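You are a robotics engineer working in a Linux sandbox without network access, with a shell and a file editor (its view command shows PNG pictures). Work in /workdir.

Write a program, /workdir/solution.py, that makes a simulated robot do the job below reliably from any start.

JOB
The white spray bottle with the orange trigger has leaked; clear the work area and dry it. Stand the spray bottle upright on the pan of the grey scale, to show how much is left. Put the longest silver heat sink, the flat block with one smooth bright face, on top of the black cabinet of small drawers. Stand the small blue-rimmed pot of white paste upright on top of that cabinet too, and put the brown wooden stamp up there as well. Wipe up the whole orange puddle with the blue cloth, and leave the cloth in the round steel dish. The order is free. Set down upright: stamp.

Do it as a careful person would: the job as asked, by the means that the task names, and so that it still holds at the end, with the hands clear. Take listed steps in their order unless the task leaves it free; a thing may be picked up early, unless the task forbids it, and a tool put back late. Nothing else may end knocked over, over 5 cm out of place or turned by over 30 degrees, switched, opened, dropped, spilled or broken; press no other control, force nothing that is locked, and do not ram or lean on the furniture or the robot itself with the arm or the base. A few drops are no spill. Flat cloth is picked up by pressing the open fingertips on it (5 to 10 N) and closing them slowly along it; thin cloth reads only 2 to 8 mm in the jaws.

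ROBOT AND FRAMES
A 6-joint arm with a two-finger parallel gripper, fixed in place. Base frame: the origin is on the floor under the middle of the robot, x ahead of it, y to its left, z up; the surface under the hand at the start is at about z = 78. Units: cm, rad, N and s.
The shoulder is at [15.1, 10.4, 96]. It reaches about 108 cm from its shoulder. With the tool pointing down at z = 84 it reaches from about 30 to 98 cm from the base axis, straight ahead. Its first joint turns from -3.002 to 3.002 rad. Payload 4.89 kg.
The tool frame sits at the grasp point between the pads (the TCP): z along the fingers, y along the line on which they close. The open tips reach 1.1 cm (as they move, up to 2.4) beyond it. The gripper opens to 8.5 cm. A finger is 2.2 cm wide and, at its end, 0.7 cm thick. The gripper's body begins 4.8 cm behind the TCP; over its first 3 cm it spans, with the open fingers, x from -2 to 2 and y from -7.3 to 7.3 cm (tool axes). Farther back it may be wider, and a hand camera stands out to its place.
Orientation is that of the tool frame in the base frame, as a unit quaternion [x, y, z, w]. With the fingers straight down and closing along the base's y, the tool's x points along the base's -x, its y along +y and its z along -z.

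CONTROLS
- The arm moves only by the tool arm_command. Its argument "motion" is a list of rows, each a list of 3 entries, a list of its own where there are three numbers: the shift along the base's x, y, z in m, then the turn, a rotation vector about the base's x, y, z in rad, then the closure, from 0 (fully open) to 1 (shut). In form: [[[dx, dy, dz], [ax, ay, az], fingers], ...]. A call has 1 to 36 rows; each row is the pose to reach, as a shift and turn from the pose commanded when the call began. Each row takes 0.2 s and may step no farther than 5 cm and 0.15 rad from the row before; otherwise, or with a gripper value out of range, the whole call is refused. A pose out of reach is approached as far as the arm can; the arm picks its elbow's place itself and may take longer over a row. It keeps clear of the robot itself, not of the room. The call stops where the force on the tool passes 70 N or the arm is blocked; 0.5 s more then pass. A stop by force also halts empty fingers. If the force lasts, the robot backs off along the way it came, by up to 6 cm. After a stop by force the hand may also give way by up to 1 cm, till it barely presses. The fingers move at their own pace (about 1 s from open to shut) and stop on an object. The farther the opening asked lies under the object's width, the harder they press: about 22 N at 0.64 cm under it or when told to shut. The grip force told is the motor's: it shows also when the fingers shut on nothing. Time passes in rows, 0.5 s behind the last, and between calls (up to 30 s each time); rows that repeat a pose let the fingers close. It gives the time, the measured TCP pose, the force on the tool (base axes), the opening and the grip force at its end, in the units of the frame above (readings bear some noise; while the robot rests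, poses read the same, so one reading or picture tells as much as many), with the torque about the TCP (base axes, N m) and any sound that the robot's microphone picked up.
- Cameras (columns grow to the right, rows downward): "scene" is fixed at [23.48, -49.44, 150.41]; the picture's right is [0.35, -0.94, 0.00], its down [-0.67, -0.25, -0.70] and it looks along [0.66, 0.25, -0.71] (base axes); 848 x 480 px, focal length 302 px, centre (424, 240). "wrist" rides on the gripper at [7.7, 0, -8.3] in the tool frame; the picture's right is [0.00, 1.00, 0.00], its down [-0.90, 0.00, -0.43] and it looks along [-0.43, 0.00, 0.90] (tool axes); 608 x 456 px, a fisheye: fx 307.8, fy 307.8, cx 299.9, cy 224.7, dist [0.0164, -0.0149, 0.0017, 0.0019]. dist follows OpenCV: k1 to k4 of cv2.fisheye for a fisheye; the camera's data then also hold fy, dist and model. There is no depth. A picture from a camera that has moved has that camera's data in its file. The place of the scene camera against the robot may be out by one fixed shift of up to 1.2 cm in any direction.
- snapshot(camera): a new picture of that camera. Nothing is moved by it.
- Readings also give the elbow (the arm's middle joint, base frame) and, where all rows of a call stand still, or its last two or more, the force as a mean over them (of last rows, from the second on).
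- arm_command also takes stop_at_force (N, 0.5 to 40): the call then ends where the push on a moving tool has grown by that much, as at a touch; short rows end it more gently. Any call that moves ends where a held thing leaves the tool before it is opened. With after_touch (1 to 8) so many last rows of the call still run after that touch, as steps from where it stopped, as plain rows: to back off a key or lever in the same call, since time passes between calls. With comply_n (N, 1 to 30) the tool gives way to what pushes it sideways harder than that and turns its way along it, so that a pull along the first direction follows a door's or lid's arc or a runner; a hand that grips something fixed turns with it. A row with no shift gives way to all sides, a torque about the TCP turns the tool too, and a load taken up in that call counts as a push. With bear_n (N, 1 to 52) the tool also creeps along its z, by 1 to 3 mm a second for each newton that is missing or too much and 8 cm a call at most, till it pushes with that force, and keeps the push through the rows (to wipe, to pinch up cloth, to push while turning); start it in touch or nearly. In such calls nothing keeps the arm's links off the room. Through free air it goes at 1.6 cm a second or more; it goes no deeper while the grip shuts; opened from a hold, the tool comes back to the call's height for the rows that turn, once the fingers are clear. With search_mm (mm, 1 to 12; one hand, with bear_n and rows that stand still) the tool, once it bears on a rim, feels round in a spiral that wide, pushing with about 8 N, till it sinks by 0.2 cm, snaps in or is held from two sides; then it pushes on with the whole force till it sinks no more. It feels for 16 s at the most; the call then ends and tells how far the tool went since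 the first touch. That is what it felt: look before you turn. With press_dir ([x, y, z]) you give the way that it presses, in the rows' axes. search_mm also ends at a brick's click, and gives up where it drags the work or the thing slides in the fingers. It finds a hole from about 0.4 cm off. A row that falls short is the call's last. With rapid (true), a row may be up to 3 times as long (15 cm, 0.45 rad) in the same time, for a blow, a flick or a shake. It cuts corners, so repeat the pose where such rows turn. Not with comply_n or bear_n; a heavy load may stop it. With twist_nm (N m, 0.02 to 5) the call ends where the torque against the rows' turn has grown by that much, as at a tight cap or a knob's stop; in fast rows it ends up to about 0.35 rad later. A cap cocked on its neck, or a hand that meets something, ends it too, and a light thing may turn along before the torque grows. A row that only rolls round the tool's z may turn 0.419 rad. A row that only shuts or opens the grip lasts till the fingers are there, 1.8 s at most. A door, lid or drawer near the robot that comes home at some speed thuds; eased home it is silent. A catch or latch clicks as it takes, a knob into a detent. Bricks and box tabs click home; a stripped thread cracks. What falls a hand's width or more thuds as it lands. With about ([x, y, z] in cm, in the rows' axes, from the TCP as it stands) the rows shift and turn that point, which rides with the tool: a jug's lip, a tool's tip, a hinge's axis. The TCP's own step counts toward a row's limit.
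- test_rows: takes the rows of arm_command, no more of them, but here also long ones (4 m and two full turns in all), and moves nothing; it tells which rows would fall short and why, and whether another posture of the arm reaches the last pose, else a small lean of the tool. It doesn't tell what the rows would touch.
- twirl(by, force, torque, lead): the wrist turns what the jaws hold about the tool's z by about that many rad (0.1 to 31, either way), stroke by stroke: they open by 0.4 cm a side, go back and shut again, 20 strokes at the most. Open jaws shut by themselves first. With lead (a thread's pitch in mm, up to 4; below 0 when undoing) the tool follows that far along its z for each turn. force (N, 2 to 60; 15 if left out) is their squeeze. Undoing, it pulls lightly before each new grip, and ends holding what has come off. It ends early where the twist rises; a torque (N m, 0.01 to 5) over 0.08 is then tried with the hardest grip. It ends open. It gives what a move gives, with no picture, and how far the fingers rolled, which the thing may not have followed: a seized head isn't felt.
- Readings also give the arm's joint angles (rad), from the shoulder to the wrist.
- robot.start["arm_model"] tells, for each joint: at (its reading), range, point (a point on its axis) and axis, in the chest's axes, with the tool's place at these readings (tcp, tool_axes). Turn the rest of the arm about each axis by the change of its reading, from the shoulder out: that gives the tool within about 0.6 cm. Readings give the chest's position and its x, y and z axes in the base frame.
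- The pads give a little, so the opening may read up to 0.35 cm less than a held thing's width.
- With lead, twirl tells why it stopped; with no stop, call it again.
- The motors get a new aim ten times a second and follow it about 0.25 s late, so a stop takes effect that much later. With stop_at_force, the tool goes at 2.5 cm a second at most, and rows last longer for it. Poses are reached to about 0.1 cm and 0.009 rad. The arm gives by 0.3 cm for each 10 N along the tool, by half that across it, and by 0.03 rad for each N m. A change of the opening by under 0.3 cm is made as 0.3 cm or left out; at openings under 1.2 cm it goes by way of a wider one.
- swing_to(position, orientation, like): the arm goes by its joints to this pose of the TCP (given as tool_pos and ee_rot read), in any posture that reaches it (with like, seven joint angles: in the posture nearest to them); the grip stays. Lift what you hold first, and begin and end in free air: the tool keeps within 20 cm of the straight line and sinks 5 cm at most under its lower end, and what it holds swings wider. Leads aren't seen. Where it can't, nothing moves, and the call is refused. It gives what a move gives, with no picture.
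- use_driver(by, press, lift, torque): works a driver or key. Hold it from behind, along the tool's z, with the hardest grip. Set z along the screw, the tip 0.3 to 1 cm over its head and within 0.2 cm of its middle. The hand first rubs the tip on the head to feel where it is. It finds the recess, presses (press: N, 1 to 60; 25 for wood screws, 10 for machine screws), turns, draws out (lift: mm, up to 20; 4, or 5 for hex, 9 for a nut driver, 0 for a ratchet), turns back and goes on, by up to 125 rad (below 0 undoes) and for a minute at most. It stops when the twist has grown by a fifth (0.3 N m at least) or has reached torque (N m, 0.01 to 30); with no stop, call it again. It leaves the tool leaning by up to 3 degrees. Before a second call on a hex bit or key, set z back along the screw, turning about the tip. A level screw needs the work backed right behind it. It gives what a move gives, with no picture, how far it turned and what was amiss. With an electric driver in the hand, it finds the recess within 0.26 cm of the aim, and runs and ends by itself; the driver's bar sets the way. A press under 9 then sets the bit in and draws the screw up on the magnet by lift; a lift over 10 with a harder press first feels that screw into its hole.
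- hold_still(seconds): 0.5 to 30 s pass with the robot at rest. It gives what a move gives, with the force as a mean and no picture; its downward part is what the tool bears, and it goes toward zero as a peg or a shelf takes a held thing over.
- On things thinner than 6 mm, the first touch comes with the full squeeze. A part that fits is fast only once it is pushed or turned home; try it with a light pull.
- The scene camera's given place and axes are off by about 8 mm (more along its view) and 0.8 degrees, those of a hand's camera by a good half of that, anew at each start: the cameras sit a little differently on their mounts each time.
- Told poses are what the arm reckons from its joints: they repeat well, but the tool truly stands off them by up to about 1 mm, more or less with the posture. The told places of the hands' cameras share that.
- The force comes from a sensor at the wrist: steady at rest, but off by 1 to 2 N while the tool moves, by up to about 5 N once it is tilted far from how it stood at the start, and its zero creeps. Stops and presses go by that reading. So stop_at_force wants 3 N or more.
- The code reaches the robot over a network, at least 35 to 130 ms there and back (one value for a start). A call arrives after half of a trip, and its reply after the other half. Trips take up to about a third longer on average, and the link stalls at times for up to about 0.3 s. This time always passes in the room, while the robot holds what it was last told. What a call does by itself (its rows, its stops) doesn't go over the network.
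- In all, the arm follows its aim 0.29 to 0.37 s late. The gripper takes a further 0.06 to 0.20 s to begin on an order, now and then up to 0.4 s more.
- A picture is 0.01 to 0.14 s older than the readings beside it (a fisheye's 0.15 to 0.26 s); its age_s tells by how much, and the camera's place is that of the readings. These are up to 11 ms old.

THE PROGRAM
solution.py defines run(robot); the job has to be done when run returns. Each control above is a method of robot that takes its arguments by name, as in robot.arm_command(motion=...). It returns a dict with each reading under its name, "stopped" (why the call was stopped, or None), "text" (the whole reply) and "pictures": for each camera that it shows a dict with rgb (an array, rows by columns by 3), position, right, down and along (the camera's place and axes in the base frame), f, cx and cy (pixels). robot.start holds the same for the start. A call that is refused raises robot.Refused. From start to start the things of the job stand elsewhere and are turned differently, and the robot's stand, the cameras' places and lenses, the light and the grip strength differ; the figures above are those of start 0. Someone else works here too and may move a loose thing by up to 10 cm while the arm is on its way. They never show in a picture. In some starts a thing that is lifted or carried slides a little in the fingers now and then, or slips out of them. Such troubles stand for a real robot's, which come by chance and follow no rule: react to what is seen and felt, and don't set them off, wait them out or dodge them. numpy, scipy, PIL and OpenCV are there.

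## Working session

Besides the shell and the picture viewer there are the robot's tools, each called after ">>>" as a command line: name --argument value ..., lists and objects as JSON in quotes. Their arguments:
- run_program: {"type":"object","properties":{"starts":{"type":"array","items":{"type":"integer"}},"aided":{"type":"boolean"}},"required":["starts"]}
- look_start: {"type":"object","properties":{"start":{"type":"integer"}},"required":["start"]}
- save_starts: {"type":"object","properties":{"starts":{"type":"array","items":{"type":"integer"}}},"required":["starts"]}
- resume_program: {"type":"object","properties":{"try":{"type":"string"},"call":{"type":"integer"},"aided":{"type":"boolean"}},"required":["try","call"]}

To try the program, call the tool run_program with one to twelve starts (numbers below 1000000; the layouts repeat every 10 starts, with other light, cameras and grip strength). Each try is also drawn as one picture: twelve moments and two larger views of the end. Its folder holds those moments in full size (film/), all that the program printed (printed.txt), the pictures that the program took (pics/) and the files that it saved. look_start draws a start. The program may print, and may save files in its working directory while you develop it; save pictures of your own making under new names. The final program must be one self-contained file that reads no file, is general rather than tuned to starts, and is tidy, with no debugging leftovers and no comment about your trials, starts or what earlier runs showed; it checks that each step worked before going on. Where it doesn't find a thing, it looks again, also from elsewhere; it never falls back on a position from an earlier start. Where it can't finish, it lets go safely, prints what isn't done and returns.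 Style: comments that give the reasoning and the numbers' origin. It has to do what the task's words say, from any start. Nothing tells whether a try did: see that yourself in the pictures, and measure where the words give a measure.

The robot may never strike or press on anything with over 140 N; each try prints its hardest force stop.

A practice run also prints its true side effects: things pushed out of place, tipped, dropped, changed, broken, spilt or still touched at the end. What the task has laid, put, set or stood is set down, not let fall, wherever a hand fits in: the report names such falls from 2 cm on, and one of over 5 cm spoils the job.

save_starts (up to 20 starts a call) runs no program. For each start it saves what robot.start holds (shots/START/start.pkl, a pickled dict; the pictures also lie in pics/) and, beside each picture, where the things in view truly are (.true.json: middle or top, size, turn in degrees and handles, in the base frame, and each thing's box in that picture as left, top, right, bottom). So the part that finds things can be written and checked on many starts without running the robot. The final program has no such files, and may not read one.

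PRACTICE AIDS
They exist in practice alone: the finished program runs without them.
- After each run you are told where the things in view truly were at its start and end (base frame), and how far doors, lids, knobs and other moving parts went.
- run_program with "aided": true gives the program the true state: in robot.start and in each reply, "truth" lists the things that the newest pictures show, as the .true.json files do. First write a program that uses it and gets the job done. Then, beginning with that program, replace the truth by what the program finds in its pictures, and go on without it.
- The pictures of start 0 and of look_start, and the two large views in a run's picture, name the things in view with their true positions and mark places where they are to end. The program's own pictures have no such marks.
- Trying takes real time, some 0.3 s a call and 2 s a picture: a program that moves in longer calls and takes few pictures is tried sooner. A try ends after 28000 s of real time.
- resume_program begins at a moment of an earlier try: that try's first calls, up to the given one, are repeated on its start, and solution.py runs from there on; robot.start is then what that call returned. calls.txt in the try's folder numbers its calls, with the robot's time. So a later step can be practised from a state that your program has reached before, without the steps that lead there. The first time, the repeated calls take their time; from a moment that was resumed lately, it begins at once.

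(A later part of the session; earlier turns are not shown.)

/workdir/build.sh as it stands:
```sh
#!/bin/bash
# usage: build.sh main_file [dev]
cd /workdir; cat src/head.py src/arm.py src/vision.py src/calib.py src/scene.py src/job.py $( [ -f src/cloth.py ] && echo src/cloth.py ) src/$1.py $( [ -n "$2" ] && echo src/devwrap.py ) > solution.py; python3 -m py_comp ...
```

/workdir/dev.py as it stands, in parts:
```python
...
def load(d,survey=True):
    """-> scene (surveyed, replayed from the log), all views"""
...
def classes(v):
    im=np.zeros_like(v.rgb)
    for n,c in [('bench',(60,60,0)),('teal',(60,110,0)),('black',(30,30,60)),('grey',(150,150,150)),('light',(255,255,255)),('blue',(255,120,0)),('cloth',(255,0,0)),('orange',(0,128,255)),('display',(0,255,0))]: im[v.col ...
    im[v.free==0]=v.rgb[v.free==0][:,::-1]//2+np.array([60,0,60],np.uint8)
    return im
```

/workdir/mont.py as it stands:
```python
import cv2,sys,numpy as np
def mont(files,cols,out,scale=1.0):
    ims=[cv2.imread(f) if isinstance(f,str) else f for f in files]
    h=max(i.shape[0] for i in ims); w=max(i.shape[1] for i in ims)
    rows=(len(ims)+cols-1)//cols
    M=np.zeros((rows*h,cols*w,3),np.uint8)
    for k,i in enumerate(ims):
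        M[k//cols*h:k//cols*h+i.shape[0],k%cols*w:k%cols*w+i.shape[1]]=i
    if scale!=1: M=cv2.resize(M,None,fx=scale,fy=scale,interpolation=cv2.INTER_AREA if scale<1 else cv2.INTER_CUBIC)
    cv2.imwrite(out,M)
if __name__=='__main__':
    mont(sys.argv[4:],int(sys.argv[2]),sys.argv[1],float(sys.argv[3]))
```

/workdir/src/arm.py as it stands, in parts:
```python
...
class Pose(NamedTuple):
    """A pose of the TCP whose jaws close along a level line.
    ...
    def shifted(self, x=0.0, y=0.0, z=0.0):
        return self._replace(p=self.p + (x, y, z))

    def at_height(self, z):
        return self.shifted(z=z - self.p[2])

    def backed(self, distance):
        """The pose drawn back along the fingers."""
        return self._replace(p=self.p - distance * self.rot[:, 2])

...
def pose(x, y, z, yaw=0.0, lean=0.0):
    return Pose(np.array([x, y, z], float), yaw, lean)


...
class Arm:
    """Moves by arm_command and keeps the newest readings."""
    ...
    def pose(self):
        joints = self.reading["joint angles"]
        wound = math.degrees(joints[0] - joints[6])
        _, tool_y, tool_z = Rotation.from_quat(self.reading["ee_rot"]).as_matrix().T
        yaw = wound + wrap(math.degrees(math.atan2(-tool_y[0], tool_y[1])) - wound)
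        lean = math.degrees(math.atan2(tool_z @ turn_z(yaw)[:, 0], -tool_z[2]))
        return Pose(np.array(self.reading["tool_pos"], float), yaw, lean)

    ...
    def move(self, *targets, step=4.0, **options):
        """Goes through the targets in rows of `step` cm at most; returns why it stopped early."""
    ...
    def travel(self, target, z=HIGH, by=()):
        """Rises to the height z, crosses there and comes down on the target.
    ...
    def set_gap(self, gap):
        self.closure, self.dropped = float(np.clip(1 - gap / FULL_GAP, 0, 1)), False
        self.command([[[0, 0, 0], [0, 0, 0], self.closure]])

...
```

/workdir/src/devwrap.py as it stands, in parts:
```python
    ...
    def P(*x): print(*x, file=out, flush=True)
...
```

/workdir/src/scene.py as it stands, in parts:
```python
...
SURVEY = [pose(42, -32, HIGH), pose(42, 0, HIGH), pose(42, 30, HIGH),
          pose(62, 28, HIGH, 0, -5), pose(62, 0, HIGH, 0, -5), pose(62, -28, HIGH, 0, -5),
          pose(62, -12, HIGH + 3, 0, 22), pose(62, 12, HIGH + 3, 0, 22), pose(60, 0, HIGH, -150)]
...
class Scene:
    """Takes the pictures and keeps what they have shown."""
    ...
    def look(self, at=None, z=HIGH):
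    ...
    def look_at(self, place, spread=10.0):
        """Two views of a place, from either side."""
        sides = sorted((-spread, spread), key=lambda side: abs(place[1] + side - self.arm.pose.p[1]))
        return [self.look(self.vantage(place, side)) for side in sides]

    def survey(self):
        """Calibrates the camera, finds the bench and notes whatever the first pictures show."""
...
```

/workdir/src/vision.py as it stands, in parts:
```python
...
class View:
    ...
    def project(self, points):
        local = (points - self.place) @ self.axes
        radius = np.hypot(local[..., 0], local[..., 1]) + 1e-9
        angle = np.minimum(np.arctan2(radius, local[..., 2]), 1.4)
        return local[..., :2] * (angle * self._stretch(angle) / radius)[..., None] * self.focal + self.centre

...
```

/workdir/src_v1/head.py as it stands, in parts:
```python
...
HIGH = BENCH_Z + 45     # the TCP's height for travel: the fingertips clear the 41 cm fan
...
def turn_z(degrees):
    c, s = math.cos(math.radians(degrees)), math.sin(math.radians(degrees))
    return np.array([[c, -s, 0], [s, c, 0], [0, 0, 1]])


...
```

```bash
cd /workdir && cat > src/exp3.py <<'E'
def run(robot):
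    arm = Arm(robot); scene = Scene(arm); T = {}
    scene.survey()
    def tr():
        for t in robot.snapshot(camera='wrist')['truth']: T[t['name']] = t
        return T
    def at(n, z): return np.append(T[n]['centre'][:2], 78 + z)
    def regrip(g, to):
        arm.travel(g.backed(9), 112); arm.move(g, step=.5, stop_at_force=10); arm.set_gap(0); arm.move(g.shifted(z=12), step=2)
        arm.move(to.shifted(z=10)); arm.move(to.shifted(z=-3), step=.4, stop_at_force=4); arm.set_gap(8.5); arm.move(arm.pose.backed(9), step=2); arm.move(arm.pose.at_height(112)); tr()
    def push(p, yaw, dist):
        d = turn_z(yaw)[:, 0]; y = (yaw + 90) % 180 - 90
        arm.travel(Pose(p - 5 * d + (0, 0, 8), y), 115); arm.set_gap(0); arm.move(Pose(p - 5 * d, y), step=1); arm.move(Pose(p + dist * d, y), step=.7); arm.move(arm.pose.at_height(112)); arm.set_gap(8.5); tr()
    arm.travel(pose(52, 0, HIGH)); tr()
    flip = T['bench cleaner bottle']['centre'][1] < -8
    push(at('bench cleaner bottle', 21), -43 if not flip else 25, 8)
    y = T['long heat sink']['yaw']; y = (y + 90) % 180 - 90
    if not flip: regrip(Pose(at('long heat sink', 2.6), y, 35), pose(60, 8, 85, 20, -70))
    regrip(Pose(at('thermal paste pot', 2.8), 0, 35), pose(68, 20, 81.5, 30, -55)._replace(yaw=-110))
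    if flip:
        c = at('thermal paste pot', 3.4); regrip(Pose(c, -110 + 180, -40), pose(60, 15, 81, 70, 45))
    push(at('rubber stamp', 7.2), -100 if flip else 170, 4)
    for p in SURVEY[:8]: scene.look(p)
    for n in ('bench cleaner bottle', 'long heat sink', 'thermal paste pot', 'rubber stamp'):
        scene.look_at(at(n, 1)); scene.look(Pose(at(n, 12), 0, 0), 115); P('STATE', T[n])


E
./build.sh exp3 dev
```

```text
1200 solution.py
```

>>> run_program --starts '[0,6]' --aided true

```text
start 0: the program ran to its end; ended at 202 s after 123 calls; force stops 0; side effects: long sink tipped; paste tipped; stamp tipped; spray tipped; long sink was dropped, not set down; long heat sink was let fall 13 cm into its place; picture: runs/015_start0/film.png
truly, at the start (base frame, cm): bench cleaner bottle middle [48.5, -5.0, 89.2], turned 47.0 degrees; parts scale pan top [71.8, -31.0, 79.8], turned -90.0 degrees; long heat sink middle [61.3, -5.5, 79.4], turned -5.0 degrees; small parts cabinet top top [94.0, 7.0, 108.0], turned -90.0 degrees; thermal paste pot middle [67.6, 14.6, 79.7], turned 129.0 degrees; rubber stamp middle [73.5, 39.5, 81.3], turned -90.0 degrees; microfibre cloth middle [48.1, 39.9, 78.3], its own corners [[31.6, 56.9, 78.3], [31.3, 24.5, 78.4], [63.6, 23.7, 78.3], [63.8, 56.0, 78.5]], 100% lying open; steel dish middle [40.9, -34.4, 80.5], turned -131.0 degrees; bench cleaner bottle trigger middle [46.4, -7.3, 96.0], turned to -0.0 degrees (shut 0.0, open 20.0)
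truly, at the end (base frame, cm): bench cleaner bottle middle [57.0, -16.4, 80.8], turned 58.0 degrees; parts scale pan top [71.8, -31.0, 79.8], turned -90.0 degrees; long heat sink middle [53.7, 14.9, 80.9], turned -74.0 degrees; small parts cabinet top top [94.0, 7.0, 108.0], turned -90.0 degrees; thermal paste pot middle [68.7, 22.0, 81.2], turned -20.0 degrees; rubber stamp middle [68.8, 39.5, 79.3], turned -90.0 degrees; microfibre cloth middle [48.1, 39.9, 78.3], its own corners [[31.6, 56.9, 78.3], [31.3, 24.5, 78.4], [63.6, 23.7, 78.3], [63.8, 56.0, 78.5]], 100% lying open; steel dish middle [40.9, -34.4, 80.5], turned -131.0 degrees; desk fan speed dial middle [81.1, 50.2, 82.7], turned to 0.0 degrees (shut 0.0, open 120.0); desk fan middle [87.4, 53.2, 97.9], turned -65.0 degrees; desk fan vanes middle [83.7, 51.4, 104.5], turned to 0.0 degrees (shut 0.0, open 180.0); third left small parts cabinet drawer middle [93.5, 21.5, 88.2], slid to 0.0 (shut 0.0, open 12.5); second left small parts cabinet drawer middle [93.5, 21.5, 95.5], slid to 0.0 (shut 0.0, open 12.5); bottom left small parts cabinet drawer middle [93.5, 21.5, 80.9], slid to 0.0 (shut 0.0, open 12.5); top left small parts cabinet drawer middle [93.5, 21.5, 102.8], slid to 0.0 (shut 0.0, open 12.5); desk fan cord middle [101.5, 43.5, 79.9]
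truly, parts that move: bench cleaner bottle trigger turns from 0 (shut) to 20 (open) degrees: -0 at the start, -0 to -0 on the way, -0 at the end; desk fan vanes turns from 0 (shut) to 180 (open) degrees: 0 at the start, 0 to 0 on the way, 0 at the end; top left small parts cabinet drawer slides from 0 (shut) to 125 (open) mm: 0 at the start, 0 to 0 on the way, 0 at the end; top second small parts cabinet drawer slides from 0 (shut) to 125 (open) mm: 0 at the start, 0 to 0 on the way, -0 at the end; second left small parts cabinet drawer slides from 0 (shut) to 125 (open) mm: 0 at the start, 0 to 0 on the way, 0 at the end; second second small parts cabinet drawer slides from 0 (shut) to 125 (open) mm: 0 at the start, 0 to 0 on the way, 0 at the end; top third small parts cabinet drawer slides from 0 (shut) to 125 (open) mm: 0 at the start, 0 to 0 on the way, 0 at the end; top right small parts cabinet drawer slides from 0 (shut) to 125 (open) mm: 0 at the start, 0 to 0 on the way, 0 at the end

start 6: the program ran to its end; ended at 211 s after 123 calls; force stops 0; side effects: paste tipped; stamp tipped; spray tipped; picture: runs/015_start6/film.png
truly, at the start (base frame, cm): bench cleaner bottle middle [42.4, -14.2, 89.2], turned -107.0 degrees; parts scale pan top [71.8, -36.0, 79.8], turned -90.0 degrees; long heat sink middle [61.3, -4.3, 79.4], turned -86.0 degrees; small parts cabinet top top [94.0, 2.0, 108.0], turned -90.0 degrees; thermal paste pot middle [80.1, 7.1, 79.7], turned -20.0 degrees; rubber stamp middle [73.5, 34.5, 81.3], turned -90.0 degrees; microfibre cloth middle [48.1, 34.9, 78.3], its own corners [[31.6, 51.8, 78.3], [31.3, 19.5, 78.4], [63.6, 18.7, 78.3], [63.8, 50.9, 78.5]], 100% lying open; steel dish middle [42.2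, -42.3, 80.5], turned 118.0 degrees; bench cleaner bottle trigger middle [43.3, -11.3, 96.0], turned to -0.0 degrees (shut 0.0, open 20.0)
truly, at the end (base frame, cm): bench cleaner bottle middle [57.1, -17.5, 80.2], turned -118.0 degrees; parts scale pan top [71.8, -36.0, 79.8], turned -90.0 degrees; long heat sink middle [61.3, -4.3, 79.4], turned -86.0 degrees; small parts cabinet top top [94.0, 2.0, 108.0], turned -90.0 degrees; thermal paste pot middle [60.1, 15.2, 79.7], turned 78.0 degrees; rubber stamp middle [73.5, 27.8, 80.1], turned 90.0 degrees; microfibre cloth middle [48.1, 34.9, 78.3], its own corners [[31.6, 51.8, 78.3], [31.3, 19.5, 78.4], [63.6, 18.7, 78.3], [63.8, 50.9, 78.5]], 100% lying open; steel dish middle [42.2, -42.3, 80.5], turned 118.0 degrees; desk fan speed dial middle [81.1, 45.2, 82.7], turned to 0.0 degrees (shut 0.0, open 120.0); third left small parts cabinet drawer middle [93.5, 16.5, 88.2], slid to 0.0 (shut 0.0, open 12.5); second left small parts cabinet drawer middle [93.5, 16.5, 95.5], slid to 0.0 (shut 0.0, open 12.5); desk fan middle [87.4, 48.2, 97.9], turned -65.0 degrees; bottom left small parts cabinet drawer middle [93.5, 16.5, 80.9], slid to 0.0 (shut 0.0, open 12.5); desk fan vanes middle [83.7, 46.4, 104.5], turned to -0.0 degrees (shut 0.0, open 180.0); top left small parts cabinet drawer middle [93.5, 16.5, 102.8], slid to 0.0 (shut 0.0, open 12.5); red capacitor middle [90.5, 6.8, 80.0], turned -90.0 degrees
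truly, parts that move: bench cleaner bottle trigger turns from 0 (shut) to 20 (open) degrees: -0 at the start, -0 to -0 on the way, -0 at the end; desk fan vanes turns from 0 (shut) to 180 (open) degrees: 0 at the start, 0 to 0 on the way, -0 at the end; top left small parts cabinet drawer slides from 0 (shut) to 125 (open) mm: 0 at the start, 0 to 0 on the way, 0 at the end; top second small parts cabinet drawer slides from 0 (shut) to 125 (open) mm: 0 at the start, 0 to 0 on the way, 0 at the end; second left small parts cabinet drawer slides from 0 (shut) to 125 (open) mm: 0 at the start, 0 to 0 on the way, 0 at the end; top third small parts cabinet drawer slides from 0 (shut) to 125 (open) mm: 0 at the start, 0 to 0 on the way, 0 at the end; top right small parts cabinet drawer slides from 0 (shut) to 125 (open) mm: 0 at the start, 0 to 0 on the way, 0 at the end; second third small parts cabinet drawer slides from 0 (shut) to 125 (open) mm: 0 at the start, 0 to 0 on the way, 0 at the end
```

```bash
cd /workdir; grep -h -E "STATE|left the tool" runs/015_start*/log.txt | sed "s/'box.*\]//" | cut -c1-250; python3 - <<'E'
from dev import *
ims=[]
for s in (0,6):
    sc,V=load(f'015_start{s}',False); W=V[-12:]
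    for k,n in enumerate(('bench cleaner bottle','long heat sink','thermal paste pot','rubber stamp')):
        row=[]
        for v in (W[3*k],W[3*k+2]):
            c=np.array(v.T[n]['centre']); r=14 if k==0 else 8 if k==1 else 5.5
            p=v.project(c); R=r*308/np.linalg.norm(c-v.place)
            M=np.array([[95/R,0,95-95*p[0]/R],[0,95/R,95-95*p[1]/R]])
            row+=[cv2.warpAffine(v.rgb[...,::-1].copy(),M,(190,190)),cv2.warpAffine(classes(v),M,(190,190),flags=0)]
        ims.append(np.hstack(row))
mont([ims[k] for k in (0,4,1,5,2,6,3,7)],2,'v/a.png',1)
E
```

```text
STATE {'name': 'bench cleaner bottle', 'centre': [57.0, -16.4, 80.8], 'size': [9.9, 5.2, 22.5], 'yaw': 58.0, 'tilt': 89, 'foot_top_z': [77.8, 83.8]}
STATE {'name': 'long heat sink', 'centre': [53.7, 14.9, 80.9], 'size': [11.1, 5.8, 2.8], 'yaw': -74.0, 'tilt': 90, 'foot_top_z': [78.0, 83.8]}
STATE {'name': 'thermal paste pot', 'centre': [68.7, 22.0, 81.2], 'size': [6.4, 6.4, 3.4], 'yaw': -20.0, 'tilt': 90, 'foot_top_z': [76.7, 85.7]}
STATE {'name': 'rubber stamp', 'centre': [68.8, 39.5, 79.3], 'size': [5.4, 2.6, 6.6], 'yaw': -90.0, 'tilt': 91, 'foot_top_z': [77.9, 80.6]}
STATE {'name': 'bench cleaner bottle', 'centre': [57.1, -17.5, 80.2], 'size': [9.9, 5.2, 22.5], 'yaw': -118.0, 'tilt': 95, 'foot_top_z': [76.6, 83.9]}
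STATE {'name': 'long heat sink', 'centre': [61.3, -4.3, 79.4], 'size': [11.1, 5.8, 2.8], 'yaw': -86.0, 'tilt': 0, 'foot_top_z': [78.0, 80.8]}
STATE {'name': 'thermal paste pot', 'centre': [60.1, 15.2, 79.7], 'size': [6.4, 6.4, 3.4], 'yaw': 78.0, 'tilt': 180, 'foot_top_z': [78.0, 81.4]}
STATE {'name': 'rubber stamp', 'centre': [73.5, 27.8, 80.1], 'size': [5.4, 2.6, 6.6], 'yaw': 90.0, 'tilt': 106, 'foot_top_z': [76.6, 83.7]}
```

View /workdir/v/a.png

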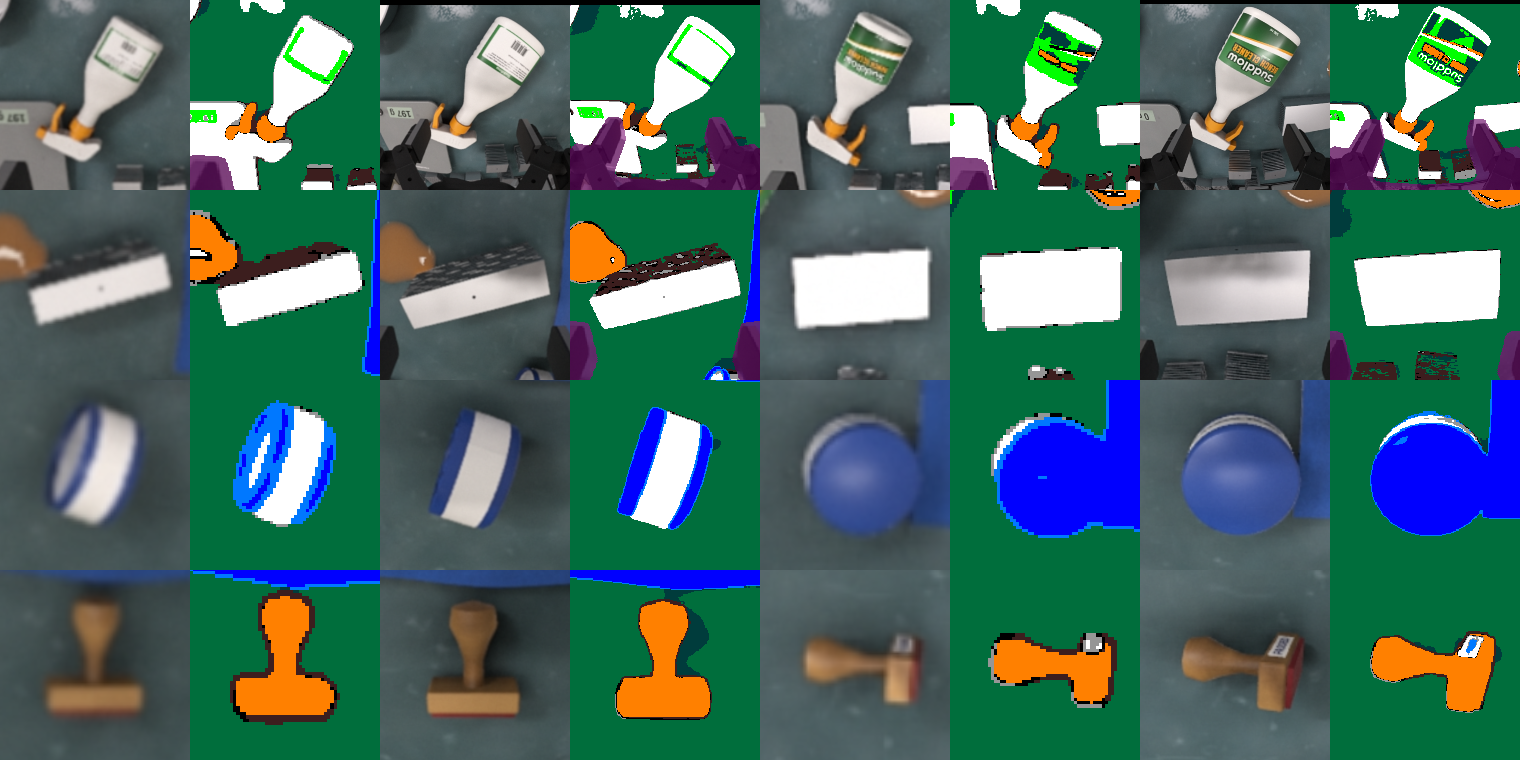

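```bash
cd /workdir && tail -3 runs/015_start0/calls.txt; grep -n "regrip" runs/015_start0/log.txt | head -9 | cut -c1-130; cat > src/exp4.py <<'E'
def run(robot):
    arm = Arm(robot); arm.closure = 0
    g = pose(53.7, 14.9, 82.3, -74, 22)
    arm.travel(g.backed(9)); arm.move(g, step=.5, stop_at_force=10); arm.set_gap(0); arm.move(g.backed(5), step=1)
    d = pose(93.5, 7, 112.3, 0, 22); arm.travel(d.shifted(z=7), 120); arm.move(d.shifted(z=-1), step=.3, stop_at_force=4); arm.set_gap(8.5); arm.move(arm.pose.backed(9), step=2)
    robot.snapshot(camera='wrist')


E
./build.sh exp4 dev
```

```text
121 200.5 s arm_command
122 201.6 s hold_still
123 201.7 s snapshot
36:#37 60s travel<regrip [56.3, -4.8, 88.0] Fz -0.2 gap 8.53  
37:#38 65s regrip [61.6, -5.3, 80.6] Fz 0.0 gap 8.53  
38:#39 67s set_gap<regrip [61.5, -5.3, 80.6] Fz 1.4 gap 5.8  
39:#40 69s regrip [61.5, -5.4, 92.6] Fz -3.0 gap 5.8  
40:#41 73s regrip [58.7, 6.8, 95.4] Fz -3.1 gap 5.8 STOP stopped in row 15: the arm was blocked (hand on something outside); the c
41:#42 76s regrip [58.5, 7.1, 94.6] Fz -3.1 gap 5.8 STOP stopped in row 9: the arm was blocked (hand on something outside); the co
42:#43 78s set_gap<regrip [58.5, 7.1, 94.7] Fz -0.4 gap 8.53  ['heard: thud']
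43:#44 80s regrip [58.5, 7.6, 96.0] Fz -0.8 gap 8.53 STOP stopped in row 3: the arm was blocked (hand on something outside); the c
44:#45 81s regrip [58.4, 7.6, 112.0] Fz -0.6 gap 8.53  
1181 solution.py
```

>>> resume_program --try "015_start0" --call 122 --aided true

```text
start 0: the program ran to its end; ended at 231 s after 9 calls; force stops 0; side effects: long sink tipped; paste tipped; stamp tipped; spray tipped; picture: runs/016_start0/film.png
truly, at the start (base frame, cm): bench cleaner bottle middle [48.5, -5.0, 89.2], turned 47.0 degrees; parts scale pan top [71.8, -31.0, 79.8], turned -90.0 degrees; long heat sink middle [61.3, -5.5, 79.4], turned -5.0 degrees; small parts cabinet top top [94.0, 7.0, 108.0], turned -90.0 degrees; thermal paste pot middle [67.6, 14.6, 79.7], turned 129.0 degrees; rubber stamp middle [73.5, 39.5, 81.3], turned -90.0 degrees; microfibre cloth middle [48.1, 39.9, 78.3], its own corners [[31.6, 56.9, 78.3], [31.3, 24.5, 78.4], [63.6, 23.7, 78.3], [63.8, 56.0, 78.5]], 100% lying open; steel dish middle [40.9, -34.4, 80.5], turned -131.0 degrees; bench cleaner bottle trigger middle [46.4, -7.3, 96.0], turned to -0.0 degrees (shut 0.0, open 20.0)
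truly, at the end (base frame, cm): bench cleaner bottle middle [57.0, -16.4, 80.8], turned 58.0 degrees; parts scale pan top [71.8, -31.0, 79.8], turned -90.0 degrees; long heat sink middle [93.5, 7.0, 110.9], turned 0.0 degrees; small parts cabinet top top [94.0, 7.0, 108.0], turned -90.0 degrees; thermal paste pot middle [68.7, 22.0, 81.2], turned -20.0 degrees; rubber stamp middle [68.8, 39.5, 79.3], turned -90.0 degrees; microfibre cloth middle [48.1, 39.9, 78.3], its own corners [[31.6, 56.9, 78.3], [31.3, 24.5, 78.4], [63.6, 23.7, 78.3], [63.8, 56.0, 78.5]], 100% lying open; steel dish middle [40.9, -34.4, 80.5], turned -131.0 degrees; top third small parts cabinet drawer middle [93.5, 2.1, 102.8], slid to 0.0 (shut 0.0, open 12.5); top second small parts cabinet drawer middle [93.5, 11.8, 102.8], slid to -0.0 (shut 0.0, open 12.5); top right small parts cabinet drawer middle [93.5, -7.6, 102.8], slid to 0.0 (shut 0.0, open 12.5); top left small parts cabinet drawer middle [93.5, 21.5, 102.8], slid to 0.0 (shut 0.0, open 12.5); second third small parts cabinet drawer middle [93.5, 2.1, 95.5], slid to 0.0 (shut 0.0, open 12.5); second second small parts cabinet drawer middle [93.5, 11.8, 95.5], slid to 0.0 (shut 0.0, open 12.5); second right small parts cabinet drawer middle [93.5, -7.6, 95.5], slid to 0.0 (shut 0.0, open 12.5); second left small parts cabinet drawer middle [93.5, 21.5, 95.5], slid to 0.0 (shut 0.0, open 12.5)
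truly, parts that move: bench cleaner bottle trigger turns from 0 (shut) to 20 (open) degrees: -0 at the start, -0 to -0 on the way, -0 at the end; desk fan vanes turns from 0 (shut) to 180 (open) degrees: 0 at the start, 0 to 0 on the way, 0 at the end; top left small parts cabinet drawer slides from 0 (shut) to 125 (open) mm: 0 at the start, 0 to 0 on the way, 0 at the end; top second small parts cabinet drawer slides from 0 (shut) to 125 (open) mm: 0 at the start, 0 to 0 on the way, -0 at the end; second left small parts cabinet drawer slides from 0 (shut) to 125 (open) mm: 0 at the start, 0 to 0 on the way, 0 at the end; second second small parts cabinet drawer slides from 0 (shut) to 125 (open) mm: 0 at the start, 0 to 0 on the way, 0 at the end; top third small parts cabinet drawer slides from 0 (shut) to 125 (open) mm: 0 at the start, 0 to 0 on the way, 0 at the end; top right small parts cabinet drawer slides from 0 (shut) to 125 (open) mm: 0 at the start, 0 to 0 on the way, 0 at the end
```

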